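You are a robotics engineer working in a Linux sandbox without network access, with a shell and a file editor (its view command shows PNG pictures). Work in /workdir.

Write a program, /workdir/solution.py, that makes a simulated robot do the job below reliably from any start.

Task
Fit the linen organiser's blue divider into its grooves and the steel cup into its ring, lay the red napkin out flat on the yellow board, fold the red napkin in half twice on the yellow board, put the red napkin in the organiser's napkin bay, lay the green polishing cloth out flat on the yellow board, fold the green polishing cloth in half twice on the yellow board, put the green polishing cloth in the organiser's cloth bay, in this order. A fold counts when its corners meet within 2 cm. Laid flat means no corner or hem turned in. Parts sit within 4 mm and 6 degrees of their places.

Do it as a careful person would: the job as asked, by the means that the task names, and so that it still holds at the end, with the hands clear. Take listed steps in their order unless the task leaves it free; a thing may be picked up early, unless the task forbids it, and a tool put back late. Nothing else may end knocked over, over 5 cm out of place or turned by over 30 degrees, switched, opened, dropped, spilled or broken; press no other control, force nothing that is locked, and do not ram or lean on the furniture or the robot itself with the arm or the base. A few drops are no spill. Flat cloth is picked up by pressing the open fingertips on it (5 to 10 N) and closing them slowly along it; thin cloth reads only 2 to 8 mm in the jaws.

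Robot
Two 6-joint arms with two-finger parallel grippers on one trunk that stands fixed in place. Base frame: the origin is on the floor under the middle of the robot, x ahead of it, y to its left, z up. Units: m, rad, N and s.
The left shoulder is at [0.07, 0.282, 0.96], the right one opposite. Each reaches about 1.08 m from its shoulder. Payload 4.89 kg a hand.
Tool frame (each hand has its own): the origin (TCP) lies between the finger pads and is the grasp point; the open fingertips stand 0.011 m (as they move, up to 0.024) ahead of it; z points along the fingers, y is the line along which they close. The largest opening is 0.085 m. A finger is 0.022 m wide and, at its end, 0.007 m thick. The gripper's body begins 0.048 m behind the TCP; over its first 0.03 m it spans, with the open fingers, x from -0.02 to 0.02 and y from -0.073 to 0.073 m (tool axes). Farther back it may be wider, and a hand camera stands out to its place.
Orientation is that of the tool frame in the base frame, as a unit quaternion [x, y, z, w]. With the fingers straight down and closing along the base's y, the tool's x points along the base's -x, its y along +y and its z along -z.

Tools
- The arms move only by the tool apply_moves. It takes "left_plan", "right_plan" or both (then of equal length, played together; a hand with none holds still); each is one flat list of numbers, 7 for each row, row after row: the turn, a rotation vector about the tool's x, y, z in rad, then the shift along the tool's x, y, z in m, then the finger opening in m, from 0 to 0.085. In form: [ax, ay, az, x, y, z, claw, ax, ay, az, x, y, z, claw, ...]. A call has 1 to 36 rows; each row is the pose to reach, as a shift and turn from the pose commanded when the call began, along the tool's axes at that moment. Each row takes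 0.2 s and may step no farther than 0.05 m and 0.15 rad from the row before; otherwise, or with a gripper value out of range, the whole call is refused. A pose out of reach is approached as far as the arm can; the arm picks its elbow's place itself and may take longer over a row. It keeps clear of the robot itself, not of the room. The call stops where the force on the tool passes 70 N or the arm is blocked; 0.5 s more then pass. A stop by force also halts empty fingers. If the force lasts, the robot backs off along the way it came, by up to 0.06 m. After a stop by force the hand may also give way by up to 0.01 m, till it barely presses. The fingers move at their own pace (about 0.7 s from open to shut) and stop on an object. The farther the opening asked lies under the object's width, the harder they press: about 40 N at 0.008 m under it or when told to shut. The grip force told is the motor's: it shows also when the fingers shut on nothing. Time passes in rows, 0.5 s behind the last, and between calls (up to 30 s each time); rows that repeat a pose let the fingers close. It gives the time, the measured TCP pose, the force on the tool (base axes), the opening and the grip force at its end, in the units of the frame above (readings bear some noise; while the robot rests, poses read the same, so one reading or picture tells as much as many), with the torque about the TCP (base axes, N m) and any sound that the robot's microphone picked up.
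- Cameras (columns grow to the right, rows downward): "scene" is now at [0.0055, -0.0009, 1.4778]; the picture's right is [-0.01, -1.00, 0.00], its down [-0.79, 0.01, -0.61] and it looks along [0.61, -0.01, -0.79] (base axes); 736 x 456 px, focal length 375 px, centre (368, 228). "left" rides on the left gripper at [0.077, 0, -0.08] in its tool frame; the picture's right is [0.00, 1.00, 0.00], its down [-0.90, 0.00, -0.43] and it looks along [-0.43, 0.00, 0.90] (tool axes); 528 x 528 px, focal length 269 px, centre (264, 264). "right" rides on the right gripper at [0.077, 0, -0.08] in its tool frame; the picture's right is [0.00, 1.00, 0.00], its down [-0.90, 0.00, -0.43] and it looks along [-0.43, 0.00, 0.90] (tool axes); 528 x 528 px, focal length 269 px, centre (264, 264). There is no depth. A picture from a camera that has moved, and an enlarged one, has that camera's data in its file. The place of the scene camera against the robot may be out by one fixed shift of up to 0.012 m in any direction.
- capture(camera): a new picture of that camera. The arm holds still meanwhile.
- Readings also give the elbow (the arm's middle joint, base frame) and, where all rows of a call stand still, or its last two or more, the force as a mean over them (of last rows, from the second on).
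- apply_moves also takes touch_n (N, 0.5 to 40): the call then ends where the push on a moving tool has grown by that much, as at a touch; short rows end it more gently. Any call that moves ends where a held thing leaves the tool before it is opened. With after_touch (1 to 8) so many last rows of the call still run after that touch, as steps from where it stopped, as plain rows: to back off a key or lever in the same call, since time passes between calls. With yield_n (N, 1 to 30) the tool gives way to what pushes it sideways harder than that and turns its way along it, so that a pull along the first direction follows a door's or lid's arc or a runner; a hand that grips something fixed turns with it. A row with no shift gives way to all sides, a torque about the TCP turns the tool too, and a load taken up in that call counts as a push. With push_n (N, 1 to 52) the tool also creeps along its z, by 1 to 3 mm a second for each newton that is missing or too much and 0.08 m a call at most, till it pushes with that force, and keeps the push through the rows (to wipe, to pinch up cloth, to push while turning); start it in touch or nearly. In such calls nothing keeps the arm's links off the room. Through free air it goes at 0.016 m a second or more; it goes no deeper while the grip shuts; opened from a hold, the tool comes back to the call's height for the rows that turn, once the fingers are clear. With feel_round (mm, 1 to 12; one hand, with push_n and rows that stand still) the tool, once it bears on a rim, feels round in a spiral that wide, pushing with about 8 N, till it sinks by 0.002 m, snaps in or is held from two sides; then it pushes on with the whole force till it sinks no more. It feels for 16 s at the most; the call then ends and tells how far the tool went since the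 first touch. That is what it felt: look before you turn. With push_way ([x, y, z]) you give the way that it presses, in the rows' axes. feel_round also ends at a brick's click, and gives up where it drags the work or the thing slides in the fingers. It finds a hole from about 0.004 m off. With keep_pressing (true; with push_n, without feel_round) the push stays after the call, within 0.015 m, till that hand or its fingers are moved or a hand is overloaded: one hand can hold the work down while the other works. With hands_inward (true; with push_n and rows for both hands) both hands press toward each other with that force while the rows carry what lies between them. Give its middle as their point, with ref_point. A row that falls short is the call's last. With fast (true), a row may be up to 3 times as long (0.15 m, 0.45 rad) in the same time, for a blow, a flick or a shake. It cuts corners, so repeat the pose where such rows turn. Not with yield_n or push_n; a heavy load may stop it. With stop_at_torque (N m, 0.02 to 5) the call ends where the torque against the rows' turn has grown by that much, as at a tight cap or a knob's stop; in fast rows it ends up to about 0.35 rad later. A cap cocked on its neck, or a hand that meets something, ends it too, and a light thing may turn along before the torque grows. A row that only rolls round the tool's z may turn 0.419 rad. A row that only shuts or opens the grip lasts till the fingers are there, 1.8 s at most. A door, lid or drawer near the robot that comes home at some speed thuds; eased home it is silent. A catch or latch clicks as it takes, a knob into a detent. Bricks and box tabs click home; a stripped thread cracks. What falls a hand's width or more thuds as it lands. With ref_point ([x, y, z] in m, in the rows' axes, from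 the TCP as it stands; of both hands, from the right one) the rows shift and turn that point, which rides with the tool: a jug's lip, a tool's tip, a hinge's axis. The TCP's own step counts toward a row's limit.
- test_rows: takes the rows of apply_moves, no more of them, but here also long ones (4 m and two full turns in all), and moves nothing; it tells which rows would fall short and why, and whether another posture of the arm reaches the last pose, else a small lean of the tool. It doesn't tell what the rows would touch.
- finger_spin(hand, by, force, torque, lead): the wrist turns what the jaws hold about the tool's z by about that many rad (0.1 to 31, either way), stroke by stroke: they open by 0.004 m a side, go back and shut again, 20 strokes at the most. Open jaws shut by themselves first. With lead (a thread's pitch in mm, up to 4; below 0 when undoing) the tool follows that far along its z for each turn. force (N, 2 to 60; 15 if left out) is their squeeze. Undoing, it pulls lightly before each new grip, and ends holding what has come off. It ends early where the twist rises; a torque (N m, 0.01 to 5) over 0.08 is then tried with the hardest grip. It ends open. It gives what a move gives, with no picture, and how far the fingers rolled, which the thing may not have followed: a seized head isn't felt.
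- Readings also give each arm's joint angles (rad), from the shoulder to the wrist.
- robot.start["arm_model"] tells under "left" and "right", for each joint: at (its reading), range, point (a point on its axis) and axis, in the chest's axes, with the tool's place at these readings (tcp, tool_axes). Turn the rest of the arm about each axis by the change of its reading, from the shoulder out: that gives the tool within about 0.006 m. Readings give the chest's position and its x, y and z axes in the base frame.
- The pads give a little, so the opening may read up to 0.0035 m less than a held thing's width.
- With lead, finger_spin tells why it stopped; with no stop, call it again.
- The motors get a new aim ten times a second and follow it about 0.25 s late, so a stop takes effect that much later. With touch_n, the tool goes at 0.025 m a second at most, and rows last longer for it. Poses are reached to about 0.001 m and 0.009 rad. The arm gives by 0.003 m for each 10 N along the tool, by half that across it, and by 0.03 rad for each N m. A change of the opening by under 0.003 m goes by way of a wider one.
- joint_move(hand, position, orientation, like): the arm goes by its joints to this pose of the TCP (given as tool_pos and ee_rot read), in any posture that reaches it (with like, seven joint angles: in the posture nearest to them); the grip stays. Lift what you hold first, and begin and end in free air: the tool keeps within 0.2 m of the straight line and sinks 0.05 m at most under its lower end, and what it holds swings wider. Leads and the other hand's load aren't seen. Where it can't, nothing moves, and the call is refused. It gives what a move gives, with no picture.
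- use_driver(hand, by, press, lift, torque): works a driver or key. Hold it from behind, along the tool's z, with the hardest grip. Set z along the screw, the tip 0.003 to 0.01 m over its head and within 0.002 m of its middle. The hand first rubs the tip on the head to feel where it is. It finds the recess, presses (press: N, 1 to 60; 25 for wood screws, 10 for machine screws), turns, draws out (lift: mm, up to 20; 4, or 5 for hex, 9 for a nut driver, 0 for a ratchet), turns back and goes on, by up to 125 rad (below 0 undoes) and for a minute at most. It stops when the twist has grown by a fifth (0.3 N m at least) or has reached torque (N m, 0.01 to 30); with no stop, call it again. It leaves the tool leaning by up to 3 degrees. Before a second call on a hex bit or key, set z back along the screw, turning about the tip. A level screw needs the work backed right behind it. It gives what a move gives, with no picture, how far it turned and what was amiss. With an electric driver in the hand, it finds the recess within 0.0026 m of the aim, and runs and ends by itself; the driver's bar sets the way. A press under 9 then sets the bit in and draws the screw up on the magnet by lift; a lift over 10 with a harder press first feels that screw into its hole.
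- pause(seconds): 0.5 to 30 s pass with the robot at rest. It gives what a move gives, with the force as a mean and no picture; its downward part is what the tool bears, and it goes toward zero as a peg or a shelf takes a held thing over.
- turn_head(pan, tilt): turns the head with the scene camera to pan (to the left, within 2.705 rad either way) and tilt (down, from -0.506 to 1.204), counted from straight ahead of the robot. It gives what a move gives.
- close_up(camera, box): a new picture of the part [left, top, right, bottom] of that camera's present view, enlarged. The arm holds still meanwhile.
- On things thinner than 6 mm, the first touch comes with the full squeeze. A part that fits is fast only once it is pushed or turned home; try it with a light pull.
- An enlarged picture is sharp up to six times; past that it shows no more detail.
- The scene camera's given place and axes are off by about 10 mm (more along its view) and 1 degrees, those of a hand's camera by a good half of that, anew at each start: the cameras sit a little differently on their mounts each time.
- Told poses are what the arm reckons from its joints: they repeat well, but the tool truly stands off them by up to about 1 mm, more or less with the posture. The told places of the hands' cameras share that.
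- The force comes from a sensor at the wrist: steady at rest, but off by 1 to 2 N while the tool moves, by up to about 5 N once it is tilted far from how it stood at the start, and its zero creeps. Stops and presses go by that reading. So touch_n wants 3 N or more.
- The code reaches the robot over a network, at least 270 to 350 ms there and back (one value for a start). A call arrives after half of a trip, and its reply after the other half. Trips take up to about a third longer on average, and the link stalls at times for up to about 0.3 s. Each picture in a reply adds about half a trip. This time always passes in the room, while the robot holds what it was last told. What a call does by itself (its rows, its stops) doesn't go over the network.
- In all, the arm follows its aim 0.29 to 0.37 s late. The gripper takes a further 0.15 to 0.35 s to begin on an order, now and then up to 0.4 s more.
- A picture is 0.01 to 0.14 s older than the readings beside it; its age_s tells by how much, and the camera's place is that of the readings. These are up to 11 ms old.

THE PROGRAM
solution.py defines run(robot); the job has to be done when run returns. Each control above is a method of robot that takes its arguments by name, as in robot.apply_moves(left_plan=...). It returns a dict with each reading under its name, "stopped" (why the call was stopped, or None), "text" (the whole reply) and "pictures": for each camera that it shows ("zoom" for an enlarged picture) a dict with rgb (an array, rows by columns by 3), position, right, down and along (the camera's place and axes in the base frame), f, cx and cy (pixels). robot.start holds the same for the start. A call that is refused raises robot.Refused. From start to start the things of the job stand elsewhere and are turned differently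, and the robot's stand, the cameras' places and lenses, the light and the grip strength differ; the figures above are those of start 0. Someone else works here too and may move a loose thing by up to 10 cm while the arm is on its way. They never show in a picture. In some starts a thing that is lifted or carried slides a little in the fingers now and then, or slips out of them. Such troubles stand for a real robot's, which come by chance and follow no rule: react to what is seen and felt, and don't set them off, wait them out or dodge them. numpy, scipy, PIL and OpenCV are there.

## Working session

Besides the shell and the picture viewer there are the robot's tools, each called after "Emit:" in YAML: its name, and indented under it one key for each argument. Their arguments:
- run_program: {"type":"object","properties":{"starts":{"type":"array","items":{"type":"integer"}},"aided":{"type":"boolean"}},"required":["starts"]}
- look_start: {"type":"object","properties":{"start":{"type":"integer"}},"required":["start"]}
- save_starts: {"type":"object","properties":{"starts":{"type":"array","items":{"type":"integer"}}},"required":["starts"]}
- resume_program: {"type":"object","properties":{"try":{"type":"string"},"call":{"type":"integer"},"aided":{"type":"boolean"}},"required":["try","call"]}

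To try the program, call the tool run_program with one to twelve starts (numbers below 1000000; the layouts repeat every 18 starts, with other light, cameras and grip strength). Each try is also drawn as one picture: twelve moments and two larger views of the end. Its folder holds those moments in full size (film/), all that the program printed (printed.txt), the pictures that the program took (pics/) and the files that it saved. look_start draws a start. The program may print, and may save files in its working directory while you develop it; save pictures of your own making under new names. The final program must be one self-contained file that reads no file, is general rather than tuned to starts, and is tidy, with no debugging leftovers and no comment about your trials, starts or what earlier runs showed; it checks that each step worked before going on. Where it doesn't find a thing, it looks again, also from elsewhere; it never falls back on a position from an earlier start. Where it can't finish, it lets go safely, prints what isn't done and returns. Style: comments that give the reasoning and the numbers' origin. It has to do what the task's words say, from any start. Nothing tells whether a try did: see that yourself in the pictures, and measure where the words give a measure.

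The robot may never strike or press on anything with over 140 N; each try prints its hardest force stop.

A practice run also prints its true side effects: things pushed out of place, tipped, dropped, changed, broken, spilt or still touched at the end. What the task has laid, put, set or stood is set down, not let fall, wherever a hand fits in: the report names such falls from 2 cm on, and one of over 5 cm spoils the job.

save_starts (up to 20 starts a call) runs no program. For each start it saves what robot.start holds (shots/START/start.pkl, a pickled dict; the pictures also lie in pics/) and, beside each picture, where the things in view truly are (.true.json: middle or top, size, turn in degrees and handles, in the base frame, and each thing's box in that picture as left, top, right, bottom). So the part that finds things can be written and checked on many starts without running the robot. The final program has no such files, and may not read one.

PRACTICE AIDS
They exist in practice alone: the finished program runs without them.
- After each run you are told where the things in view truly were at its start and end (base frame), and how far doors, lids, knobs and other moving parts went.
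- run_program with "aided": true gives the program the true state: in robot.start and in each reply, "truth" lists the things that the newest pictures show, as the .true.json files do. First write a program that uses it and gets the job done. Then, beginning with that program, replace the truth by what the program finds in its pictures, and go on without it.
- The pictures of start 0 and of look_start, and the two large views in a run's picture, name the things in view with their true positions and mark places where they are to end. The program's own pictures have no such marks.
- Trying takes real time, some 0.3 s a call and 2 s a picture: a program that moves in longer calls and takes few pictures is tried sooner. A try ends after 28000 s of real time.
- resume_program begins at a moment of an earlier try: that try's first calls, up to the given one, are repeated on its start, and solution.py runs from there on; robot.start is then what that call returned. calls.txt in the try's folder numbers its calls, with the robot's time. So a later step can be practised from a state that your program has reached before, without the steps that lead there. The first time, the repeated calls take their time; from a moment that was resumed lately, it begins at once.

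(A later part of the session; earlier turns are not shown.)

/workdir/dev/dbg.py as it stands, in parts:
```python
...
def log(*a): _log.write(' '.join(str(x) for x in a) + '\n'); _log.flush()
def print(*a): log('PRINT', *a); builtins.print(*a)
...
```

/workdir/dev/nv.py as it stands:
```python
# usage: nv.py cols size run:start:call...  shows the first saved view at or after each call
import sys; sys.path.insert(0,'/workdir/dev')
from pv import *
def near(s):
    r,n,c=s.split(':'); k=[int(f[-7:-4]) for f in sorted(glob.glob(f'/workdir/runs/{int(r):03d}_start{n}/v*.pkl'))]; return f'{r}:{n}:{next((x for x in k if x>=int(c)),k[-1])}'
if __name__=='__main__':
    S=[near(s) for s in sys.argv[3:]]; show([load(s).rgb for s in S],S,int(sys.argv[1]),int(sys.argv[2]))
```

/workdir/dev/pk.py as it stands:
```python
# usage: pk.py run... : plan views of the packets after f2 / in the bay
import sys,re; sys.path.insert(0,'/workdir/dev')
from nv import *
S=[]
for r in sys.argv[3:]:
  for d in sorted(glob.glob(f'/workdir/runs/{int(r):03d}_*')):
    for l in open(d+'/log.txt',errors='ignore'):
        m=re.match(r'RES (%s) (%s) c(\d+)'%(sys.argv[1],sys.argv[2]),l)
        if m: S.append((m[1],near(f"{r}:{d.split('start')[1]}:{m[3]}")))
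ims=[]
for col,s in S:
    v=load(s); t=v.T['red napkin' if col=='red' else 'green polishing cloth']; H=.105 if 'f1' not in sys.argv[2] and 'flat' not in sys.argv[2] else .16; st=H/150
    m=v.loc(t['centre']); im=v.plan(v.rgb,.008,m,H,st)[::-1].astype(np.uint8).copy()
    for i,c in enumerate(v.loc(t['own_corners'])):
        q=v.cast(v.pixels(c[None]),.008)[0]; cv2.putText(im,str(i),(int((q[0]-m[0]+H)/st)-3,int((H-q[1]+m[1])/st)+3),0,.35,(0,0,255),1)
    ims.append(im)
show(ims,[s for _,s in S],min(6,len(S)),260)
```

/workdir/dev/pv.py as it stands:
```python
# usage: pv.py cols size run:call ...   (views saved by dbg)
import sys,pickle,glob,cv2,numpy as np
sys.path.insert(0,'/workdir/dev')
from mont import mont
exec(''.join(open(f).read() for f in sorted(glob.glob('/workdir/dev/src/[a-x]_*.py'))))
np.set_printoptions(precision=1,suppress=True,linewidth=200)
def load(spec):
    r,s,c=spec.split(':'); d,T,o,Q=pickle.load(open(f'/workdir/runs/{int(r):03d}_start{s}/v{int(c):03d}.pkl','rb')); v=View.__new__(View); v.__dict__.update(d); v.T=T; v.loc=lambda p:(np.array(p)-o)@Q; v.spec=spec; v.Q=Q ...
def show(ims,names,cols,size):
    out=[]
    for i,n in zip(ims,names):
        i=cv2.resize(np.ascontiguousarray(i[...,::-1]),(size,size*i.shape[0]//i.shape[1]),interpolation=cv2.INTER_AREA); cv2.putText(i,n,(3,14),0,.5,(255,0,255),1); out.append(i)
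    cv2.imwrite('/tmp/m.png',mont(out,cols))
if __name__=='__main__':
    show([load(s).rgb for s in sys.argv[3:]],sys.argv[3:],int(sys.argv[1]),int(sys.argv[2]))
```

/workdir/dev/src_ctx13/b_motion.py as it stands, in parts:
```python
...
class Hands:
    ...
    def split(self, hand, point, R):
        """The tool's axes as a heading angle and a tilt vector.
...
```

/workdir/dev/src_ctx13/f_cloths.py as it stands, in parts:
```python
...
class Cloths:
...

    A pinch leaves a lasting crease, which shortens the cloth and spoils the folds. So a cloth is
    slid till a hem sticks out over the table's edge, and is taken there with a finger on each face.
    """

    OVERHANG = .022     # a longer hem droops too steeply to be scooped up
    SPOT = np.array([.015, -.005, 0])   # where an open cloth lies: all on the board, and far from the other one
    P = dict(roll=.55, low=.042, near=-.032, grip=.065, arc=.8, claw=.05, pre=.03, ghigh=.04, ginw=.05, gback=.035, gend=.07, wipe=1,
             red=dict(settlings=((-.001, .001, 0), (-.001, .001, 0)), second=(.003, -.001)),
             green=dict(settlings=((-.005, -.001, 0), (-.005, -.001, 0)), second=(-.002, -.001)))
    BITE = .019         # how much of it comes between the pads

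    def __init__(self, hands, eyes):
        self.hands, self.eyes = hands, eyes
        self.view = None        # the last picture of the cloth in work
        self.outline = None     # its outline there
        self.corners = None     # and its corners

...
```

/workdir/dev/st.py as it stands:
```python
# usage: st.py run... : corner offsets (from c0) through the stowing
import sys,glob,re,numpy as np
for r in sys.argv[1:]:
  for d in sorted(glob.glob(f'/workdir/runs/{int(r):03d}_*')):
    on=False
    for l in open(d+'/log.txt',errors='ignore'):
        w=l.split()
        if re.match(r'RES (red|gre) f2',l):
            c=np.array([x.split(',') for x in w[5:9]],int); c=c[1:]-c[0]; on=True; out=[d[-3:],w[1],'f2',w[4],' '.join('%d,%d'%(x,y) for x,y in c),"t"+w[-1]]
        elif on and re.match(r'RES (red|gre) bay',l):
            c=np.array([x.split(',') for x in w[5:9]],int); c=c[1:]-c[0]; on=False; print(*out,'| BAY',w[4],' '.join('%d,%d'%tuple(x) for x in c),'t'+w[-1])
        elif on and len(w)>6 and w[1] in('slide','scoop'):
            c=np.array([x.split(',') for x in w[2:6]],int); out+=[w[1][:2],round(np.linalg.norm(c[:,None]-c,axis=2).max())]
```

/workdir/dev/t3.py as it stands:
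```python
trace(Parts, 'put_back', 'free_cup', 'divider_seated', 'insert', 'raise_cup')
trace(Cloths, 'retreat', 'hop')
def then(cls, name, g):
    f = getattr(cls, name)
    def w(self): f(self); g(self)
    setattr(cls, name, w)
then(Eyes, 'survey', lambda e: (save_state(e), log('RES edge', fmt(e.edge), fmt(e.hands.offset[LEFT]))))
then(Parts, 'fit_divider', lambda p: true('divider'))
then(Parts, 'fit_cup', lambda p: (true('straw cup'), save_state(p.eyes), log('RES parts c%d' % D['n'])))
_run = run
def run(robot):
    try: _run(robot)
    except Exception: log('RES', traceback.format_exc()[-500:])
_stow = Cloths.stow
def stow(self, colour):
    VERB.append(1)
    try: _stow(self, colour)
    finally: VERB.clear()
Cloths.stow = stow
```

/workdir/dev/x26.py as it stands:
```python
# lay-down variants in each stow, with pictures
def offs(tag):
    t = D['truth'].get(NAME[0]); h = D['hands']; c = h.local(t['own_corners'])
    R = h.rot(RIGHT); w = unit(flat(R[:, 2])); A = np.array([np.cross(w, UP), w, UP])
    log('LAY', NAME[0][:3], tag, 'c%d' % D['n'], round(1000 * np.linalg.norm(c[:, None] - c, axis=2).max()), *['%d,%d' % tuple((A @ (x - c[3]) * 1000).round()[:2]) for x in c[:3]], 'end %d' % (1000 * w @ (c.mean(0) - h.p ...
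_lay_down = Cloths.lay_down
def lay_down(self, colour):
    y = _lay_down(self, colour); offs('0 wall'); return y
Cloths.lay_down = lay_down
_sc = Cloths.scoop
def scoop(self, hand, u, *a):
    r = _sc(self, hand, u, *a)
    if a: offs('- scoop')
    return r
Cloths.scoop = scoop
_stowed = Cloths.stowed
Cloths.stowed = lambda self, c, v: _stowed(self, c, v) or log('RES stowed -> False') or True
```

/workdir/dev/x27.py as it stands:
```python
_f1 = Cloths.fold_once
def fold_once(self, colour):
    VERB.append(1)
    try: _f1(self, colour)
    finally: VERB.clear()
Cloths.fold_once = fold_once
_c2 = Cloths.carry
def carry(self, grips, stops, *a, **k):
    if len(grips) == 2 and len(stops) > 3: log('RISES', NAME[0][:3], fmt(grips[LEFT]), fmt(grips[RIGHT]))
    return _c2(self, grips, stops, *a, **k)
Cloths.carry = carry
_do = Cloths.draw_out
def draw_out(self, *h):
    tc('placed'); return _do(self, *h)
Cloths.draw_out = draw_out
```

```bash
cd /workdir/dev; python3 pk.py gre bay 84; cp /tmp/m.png /tmp/m1.png; python3 pk.py gre f2 84; grep -h LAY ../runs/084_*/log.txt | grep gre; tail -25 ../runs/084_start180/log.txt
```

```text
LAY gre - scoop c326 16 -8,2 -13,-1 -13,-8 end 106
LAY gre 0 wall c329 27 -16,3 -23,0 -26,-7 end 88
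LAY gre - scoop c323 18 -9,-2 -12,-2 -15,-9 end 106
LAY gre 0 wall c326 23 -15,5 -19,5 -23,-2 end 89
LAY gre - scoop c339 15 -8,2 -14,3 -11,-2 end 108
LAY gre 0 wall c342 22 -14,4 -21,4 -22,-2 end 93
LAY gre - scoop c329 16 -6,-1 -6,-2 -13,-9 end 109
LAY gre 0 wall c332 18 -1,13 -4,11 -14,3 end 93
LAY gre - scoop c301 21 -13,-3 -16,-1 -19,-8 end 104
LAY gre 0 wall c304 49 -24,4 -42,2 -48,-8 end 86
LAY gre - scoop c321 25 -13,-3 -15,-2 -20,-14 end 103
LAY gre 0 wall c324 30 -21,2 -25,0 -29,-10 end 88
LAY gre - scoop c330 18 -9,1 -11,-6 -12,-14 end 105
LAY gre 0 wall c333 16 -12,4 -9,2 -13,-8 end 89
LAY gre - scoop c330 20 -12,-2 -13,-4 -15,-13 end 106
LAY gre 0 wall c333 15 -15,2 -6,9 -12,-1 end 89
LAY gre - scoop c326 19 -6,3 -15,4 -16,-8 end 105
LAY gre 0 wall c329 54 -45,8 -47,7 -53,-11 end 91
LAY gre - scoop c328 16 -8,-1 -10,1 -14,-6 end 105
LAY gre 0 wall c331 26 -18,3 -20,4 -25,-2 end 88
LAY gre - scoop c358 20 -9,-1 -12,-5 -15,-13 end 109
LAY gre 0 wall c361 25 -17,1 -16,-1 -22,-11 end 94
RES edge -0.1764 [1.8,-0.0,0.0]
 149 c61 insert right [240.8,37.1,29.0] 0.03 -> True
 155 c65 divider_seated right -> True
     TRUE divider [259.9,37.4,28.0] yaw -0.1 tilt 0
 216 c87 free_cup [-136.0,204.0,0.0] -> None
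 287 c116 insert right [143.2,181.0,44.0] 0.023 -> True
     TRUE straw cup [144.2,181.9,36.0] yaw -18.1 tilt 0
RES parts c126
     seen -406,-165 -174,-180 -124,19 -378,4
  c135 slide -409,-192,-37 -187,-191,-74 -126,-8,2 -367,49,-3 top 3
     seen -394,-193 -165,-179 -122,-9 -372,4
  c140 sweep -419,-195,-14 -176,-181,-68 -165,-71,29 -348,44,-3 top 29 l 8.5
  c143 sweep -323,-151,-3 -147,-186,-4 -33,-20,10 -268,16,-4 top 34
 356 c144 hop [-176.3,-25.0,0.0] -0.2508 1 ((0 0.005 0.055) (0.06 0.025 0.055) (0.095 0.005 0.012) (0.1 0.005 0.004)) -> True
     seen -323,-148 -138,-184 -23,-23 -267,8
  c151 slide -84,-194,-47 27,-186,-24 139,-18,25 -94,-45,1 top 38
     seen -79,-184 80,-202 148,-8 -94,-44
  c157 slide -39,-145,1 57,-87,1 132,125,17 -105,99,1 top 21
     seen -40,-145 127,-82 139,137 -106,99
  c163 slide -74,-139,1 38,-91,1 136,115,9 -106,107,1 top 26
     seen -74,-140 102,-99 140,122 -106,109
RES red flat c165 122 245 top 26
PRINT Stopped: the red cloth would not lie flat on the board. Not done: lay out the red cloth, fold the red cloth, fold again the red cloth, put away the red cloth, lay out the green cloth, fold the green cloth, fold again the green cloth, put away the green cloth.
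```

View /tmp/m1.png

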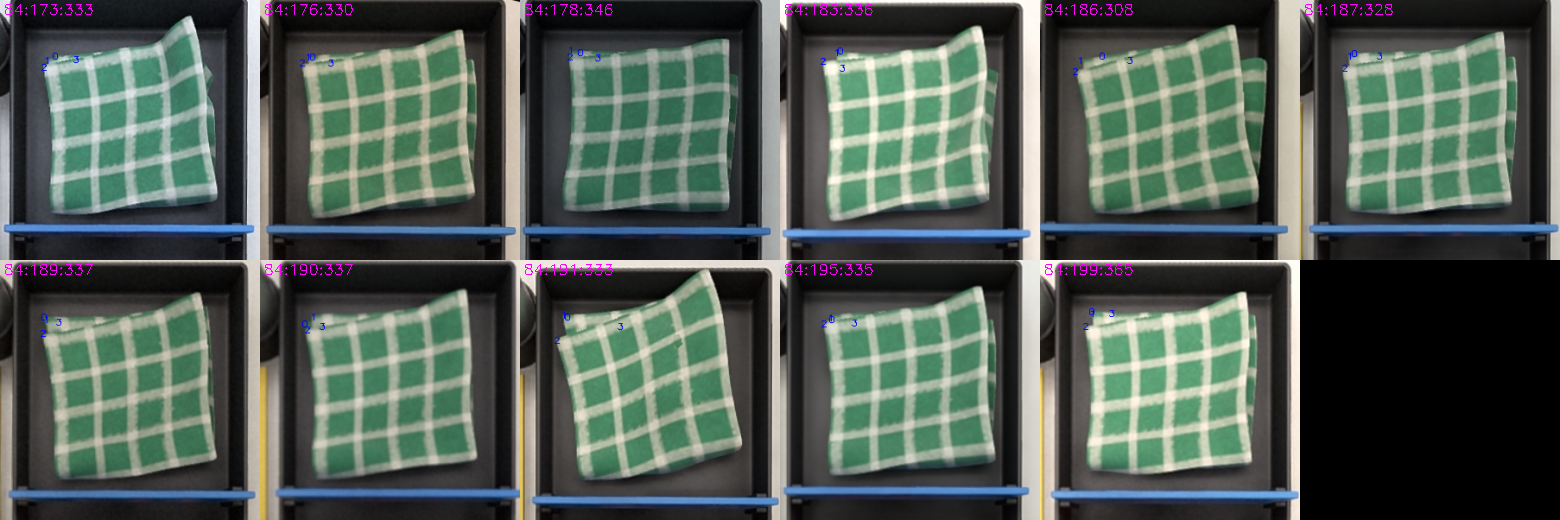

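View /tmp/m.png

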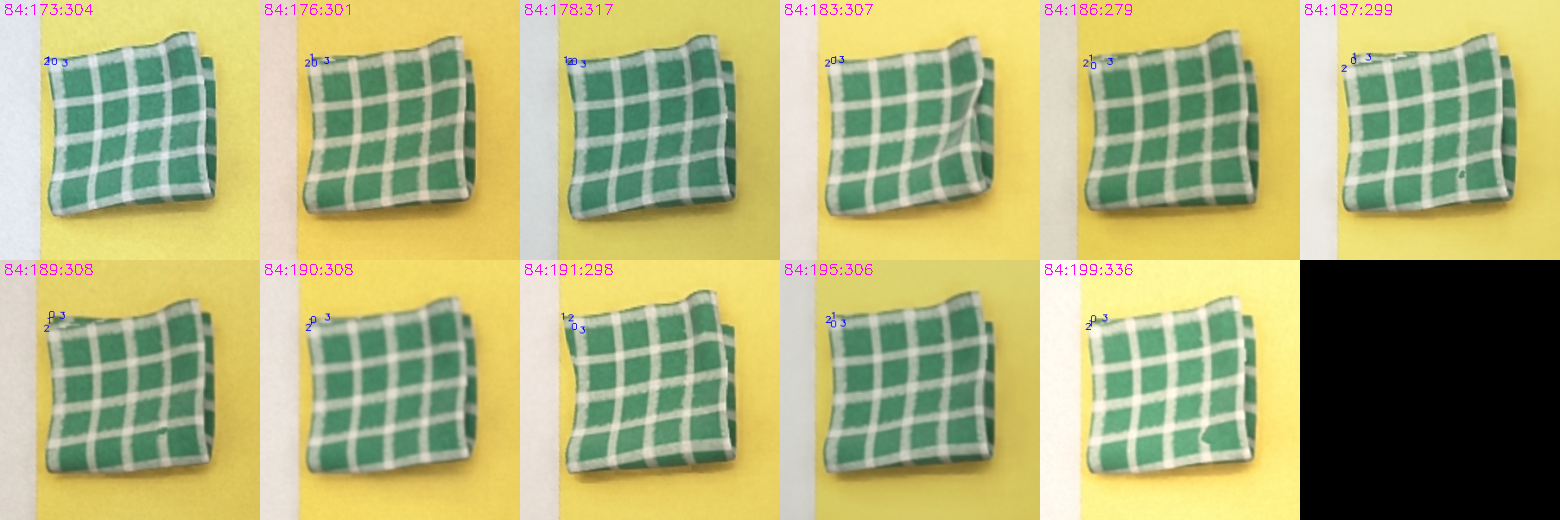

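```bash
cd /workdir/dev; python3 st.py 81 82 83 | grep gre; python3 nv.py 4 390 84:180:135 84:180:144 84:180:151 84:180:157
```

```text
176 gre f2 13 4,2 -7,-3 3,4 t33 sl 15 sl 15 sl 16 sc 18 | BAY 23 -2,-3 -18,-15 -1,-10 t30
181 gre f2 9 6,2 8,-2 3,1 t25 sl 9 sl 9 sc 9 | BAY 13 12,3 11,-7 9,-4 t23
182 gre f2 10 8,-1 6,-6 6,3 t24 sl 11 sl 12 sc 11 | BAY 12 12,0 8,-9 8,-3 t22
186 gre f2 9 3,3 -1,0 5,5 t35 sl 9 sl 9 sc 14 | BAY 15 -3,-3 -10,-12 4,-5 t27
187 gre f2 17 2,1 -7,-6 5,5 t33 sl 21 sl 21 sc 22 | BAY 27 1,-2 -14,-17 10,-5 t39
189 gre f2 9 3,-4 2,-6 4,2 t29 sl 10 sl 10 sc 12 | BAY 13 3,-5 -1,-13 6,-7 t25
191 gre f2 32 2,-9 -4,-12 6,0 t29 sl 30 sl 30 sc 30 | BAY 24 -10,-4 -12,-15 9,-9 t24
193 gre f2 18 4,0 -1,-7 9,7 t26 sl 20 sl 20 sc 20 | BAY 33 7,0 -3,-13 27,1 t25
194 gre f2 8 4,2 2,-2 6,4 t29 sl 8 sl 8 sc 13 | BAY 16 5,1 -2,-12 12,-6 t25
195 gre f2 5 5,-3 4,-4 2,-1 t28 sl 6 sl 6 sc 9 | BAY 10 5,-3 0,-10 7,-7 t25
198 gre f2 11 2,-1 2,-5 5,5 t23 sl 12 sl 12 sc 13 | BAY 16 -1,-2 -6,-14 7,-12 t23
199 gre f2 6 4,1 -2,0 1,3 t30 sl 6 sl 6 sc 10 | BAY 12 7,0 -2,-6 7,-1 t26
176 gre f2 7 7,0 5,-2 4,2 t28 sl 6 sl 6 sc 10 | BAY 13 5,0 -2,-9 1,-12 t28
180 gre f2 7 4,-4 1,-5 4,0 t27 sl 9 sl 9 sc 12 | BAY 16 5,-3 -4,-14 7,-4 t26
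183 gre f2 6 4,-3 0,-2 4,1 t36 sl 7 sl 7 sc 11 | BAY 23 -1,-7 -12,-19 -2,-17 t29
186 gre f2 15 0,-1 -4,-6 8,3 t25 sl 15 sl 14 sc 16 | BAY 13 2,-2 -1,-11 8,-3 t23
187 gre f2 13 1,-1 -4,-4 7,2 t33 sl 15 sl 20 sc 21 | BAY 22 -2,-4 -14,-14 7,-6 t40
190 gre f2 10 8,5 7,2 5,1 t26 sl 10 sl 10 sc 8 | BAY 14 8,1 4,-6 4,-12 t25
191 gre f2 11 6,-3 -3,-7 -3,-1 t34 sl 11 sl 13 sc 16 | BAY 19 7,-3 -8,-14 9,-6 t37
193 gre f2 9 3,-2 4,-6 5,0 t25 sl 9 sl 9 sc 12 | BAY 13 8,1 7,-10 10,-3 t23
196 gre f2 11 10,5 4,2 2,1 t35 sl 10 sl 10 sl 11 sc 11 | BAY 12 2,-1 -7,-6 1,-12 t28
199 gre f2 13 -2,-5 -10,-7 0,0 t30 sl 17 sl 23 sc 29 | BAY 29 3,-4 -18,-20 3,-4 t26
173 gre f2 11 9,1 7,1 0,-2 t37 sl 11 sl 11 sc 11 | BAY 15 8,0 3,-3 1,-13 t43
176 gre f2 12 11,4 4,3 4,1 t36 sl 11 sl 11 sc 12 | BAY 16 0,-1 -12,-9 3,-13 t32
180 gre f2 8 6,5 2,6 0,1 t35 sl 9 sl 8 sc 8 | BAY 14 0,-2 -7,-4 0,-14 t30
183 gre f2 6 2,-1 -3,-3 1,0 t31 sl 5 sl 7 sc 13 | BAY 17 1,-3 -11,-12 2,-2 t29
186 gre f2 15 14,5 6,-2 12,9 t40 sl 16 sl 16 sl 16 sc 17 | BAY 18 14,2 2,-10 16,0 t33
187 gre f2 20 6,3 -6,-6 9,7 t38 sl 20 sl 22 sc 24 | BAY 24 -2,5 -18,-6 5,1 t35
189 gre f2 18 2,-3 -7,-8 5,3 t33 sl 18 sl 18 sl 19 sc 21 | BAY 27 3,-3 -10,-15 15,-2 t30
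199 gre f2 7 2,-2 -5,-2 -1,-1 t30 sl 7 sl 7 sc 11 | BAY 13 7,-2 -4,-8 5,-2 t31
```

View /tmp/m.png

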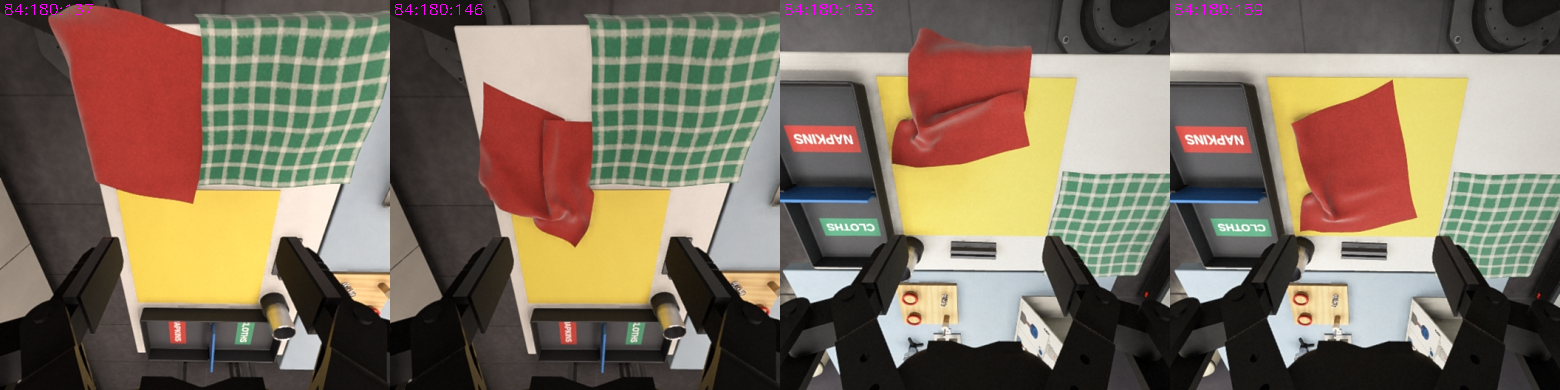

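```bash
cd /workdir/dev; cat > hp4.py <<'E'
import sys,glob,re,numpy as np
for r in sys.argv[1:]:
  for d in sorted(glob.glob(f'/workdir/runs/{int(r):03d}_*')):
    L=open(d+'/log.txt',errors='ignore').read().split('\n')
    for i,l in enumerate(L):
        if ' hop ' in l and ' 1 ((' in l:
            w=l.split(); a=L[i-2].split(); s=[x for x in L[:i] if 'seen' in x][-1].split()
            fl=next((x for x in L[i:] if x.startswith('RES red flat')),'').split()
            print(r,d[-3:],'L%d'%(int(d.split('start')[1])%18),w[3],w[4],'seen c1,c2',s[2],s[3],'| pinch',a[3],a[4],*a[6:],'| after top',L[i-1].split()[-1],'flat',*fl[4:])
E
python3 hp4.py 81 82 83 84 | sort -k3,3V
```

```text
81 198 L0 [-176.0,-25.0,0.0] -0.2384 seen c1,c2 -165,-178 -124,-7 | pinch -193,-185,-82 -163,-57,16 top 17 l 2.0 | after top 5 flat 248 350 top 6
82 180 L0 [-176.3,-25.0,0.0] -0.2515 seen c1,c2 -171,-179 -123,10 | pinch -178,-192,-49 -134,-45,10 top 19 l 7.1 | after top 25 flat 248 349 top 6
83 180 L0 [-175.9,-25.0,0.0] -0.2354 seen c1,c2 -165,-179 -124,-6 | pinch -189,-185,-81 -139,-51,6 top 16 l 2.0 | after top 7 flat 248 350 top 5
84 180 L0 [-176.3,-25.0,0.0] -0.2508 seen c1,c2 -165,-179 -122,-9 | pinch -176,-181,-68 -165,-71,29 top 29 l 8.5 | after top 34 flat 122 245 top 26
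82 183 L3 [-173.9,-9.8,0.0] 0.1567 seen c1,c2 -119,-177 -152,35 | pinch -108,-187,-33 -154,-5,-1 top 12 l 3.6 | after top 6 flat 247 351 top 7
83 183 L3 [-173.3,-10.8,0.0] 0.1302 seen c1,c2 -118,-176 -145,34 | pinch -108,-189,-29 -151,-41,25 top 25 l 2.2 | after top 9 flat 240 348 top 9
84 183 L3 [-173.3,-10.8,0.0] 0.1302 seen c1,c2 -118,-176 -145,34 | pinch -106,-189,-21 -145,-18,19 top 21 l 2.2 | after top 7 flat 245 349 top 6
81 186 L6 [-171.1,-25.0,0.0] 0.04313 seen c1,c2 -132,-175 -140,14 | pinch -130,-185,-63 -165,-39,10 top 19 l 3.8 | after top 14 flat 245 350 top 9
82 186 L6 [-170.9,-25.0,0.0] 0.0376 seen c1,c2 -133,-176 -140,14 | pinch -126,-183,-57 -155,-44,13 top 15 l 1.9 | after top 6 flat 248 350 top 5
83 186 L6 [-170.9,-25.0,0.0] 0.03759 seen c1,c2 -133,-176 -140,14 | pinch -127,-184,-60 -164,-29,10 top 18 l 1.9 | after top 9 flat 248 351 top 6
84 186 L6 [-171.1,-25.0,0.0] 0.04307 seen c1,c2 -134,-175 -142,14 | pinch -131,-185,-63 -165,-28,8 top 19 l 1.9 | after top 10 flat 249 352 top 7
81 187 L7 [-175.7,-25.0,0.0] -0.2264 seen c1,c2 -175,-179 -132,11 | pinch -191,-191,-63 -146,-34,7 top 12 l 3.6 | after top 25 flat 247 352 top 6
82 187 L7 [-175.8,-25.0,0.0] -0.2303 seen c1,c2 -176,-179 -132,12 | pinch -192,-190,-65 -143,-35,6 top 14 l 2.0 | after top 26 flat 248 351 top 6
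83 187 L7 [-175.7,-25.0,0.0] -0.2289 seen c1,c2 -174,-178 -131,10 | pinch -193,-192,-64 -154,-32,11 top 12 l 2.4 | after top 28 flat 247 352 top 6
84 187 L7 [-175.5,-25.0,0.0] -0.2193 seen c1,c2 -176,-178 -134,14 | pinch -194,-190,-64 -143,-38,5 top 14 l 2.0 | after top 26 flat 248 351 top 5
81 189 L9 [-171.8,-25.0,0.0] -0.07046 seen c1,c2 -163,-179 -151,-2 | pinch -168,-186,-66 -148,-39,11 top 15 l 2.3 | after top 4 flat 248 352 top 5
83 189 L9 [-171.8,-25.0,0.0] -0.07342 seen c1,c2 -162,-179 -148,15 | pinch -170,-185,-68 -150,-40,12 top 16 l 2.3 | after top 4 flat 247 352 top 4
84 189 L9 [-171.6,-25.0,0.0] -0.06426 seen c1,c2 -161,-177 -150,1 | pinch -172,-185,-67 -149,-37,11 top 15 l 2.3 | after top 12 flat 247 351 top 5
82 190 L10 [-172.7,-17.9,0.0] 0.1089 seen c1,c2 -123,-176 -145,27 | pinch -113,-185,-51 -160,-22,10 top 22 l 1.8 | after top 9 flat 248 351 top 6
84 190 L10 [-172.6,-17.9,0.0] 0.1044 seen c1,c2 -123,-175 -144,27 | pinch -112,-185,-50 -160,-23,11 top 15 l 2.4 | after top 10 flat 248 350 top 6
81 193 L13 [-172.2,-25.0,0.0] -0.08762 seen c1,c2 -164,-179 -148,7 | pinch -164,-186,-65 -145,-50,2 top 16 l 2.5 | after top 5 flat 247 351 top 6
82 193 L13 [-171.9,-25.0,0.0] -0.07658 seen c1,c2 -163,-177 -149,10 | pinch -169,-187,-65 -153,-62,28 top 28 l 2.8 | after top 11 flat 246 351 top 6
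81 176 L14 [-172.2,-52.0,0.0] -0.08776 seen c1,c2 -157,-179 -140,19 | pinch -158,-185,-57 -134,-33,7 top 16 l 2.8 | after top 7 flat 248 350 top 4
81 194 L14 [-172.2,-53.0,0.0] -0.08626 seen c1,c2 -156,-179 -140,11 | pinch -156,-186,-61 -137,-49,12 top 18 l 2.4 | after top 13 flat 248 348 top 7
82 176 L14 [-172.4,-53.0,0.0] -0.09515 seen c1,c2 -157,-179 -139,14 | pinch -153,-180,-51 -127,-49,3 top 11 l 2.0 | after top 15 flat 247 349 top 6
83 176 L14 [-172.2,-52.0,0.0] -0.08955 seen c1,c2 -156,-179 -139,15 | pinch -157,-187,-60 -135,-33,7 top 16 l 2.5 | after top 6 flat 248 350 top 4
84 176 L14 [-172.1,-53.0,0.0] -0.08581 seen c1,c2 -157,-179 -141,12 | pinch -158,-186,-59 -130,-42,6 top 14 l 2.5 | after top 15 flat 245 349 top 6
81 195 L15 [-184.0,-38.0,0.0] -0.002056 seen c1,c2 -169,-178 -169,-21 | pinch -172,-186,-78 -163,-43,-2 top 11 l 2.1 | after top 3 flat 248 351 top 5
84 195 L15 [-183.0,-39.2,0.0] 0.004326 seen c1,c2 -166,-178 -167,-24 | pinch -172,-185,-79 -162,-43,-2 top 11 l 2.1 | after top 2 flat 248 351 top 5
82 196 L16 [-178.0,-37.0,0.0] -0.02289 seen c1,c2 -165,-177 -162,-19 | pinch -163,-187,-55 -152,-28,3 top 12 l 1.9 | after top 5 flat 246 350 top 5
84 178 L16 [-180.0,-25.0,0.0] -0.007565 seen c1,c2 -166,-177 -165,-2 | pinch -170,-186,-64 -155,-30,-2 top 11 l 2.0 | after top 3 flat 249 351 top 4
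```

```bash
cd /workdir/dev
python3 - <<'E'
p='src/f_cloths.py'; s=open(p).read()
s=s.replace("red=dict(settlings=((-.001, .001, 0), (-.001, .001, 0)), second=(.003, -.001))","red=dict(settlings=((-.003, .002, 0), (-.003, .002, 0)), second=(.002, -.002))")
s=s.replace("green=dict(settlings=((-.005, -.001, 0), (-.005, -.001, 0)), second=(-.002, -.001))","green=dict(settlings=((-.009, .002, 0), (-.009, .002, 0)), second=(.006, -.002))")
open(p,'w').write(s)
E
./mk.sh dbg.py hooks.py t3.py x26.py x27.py
```

```text
ok
```

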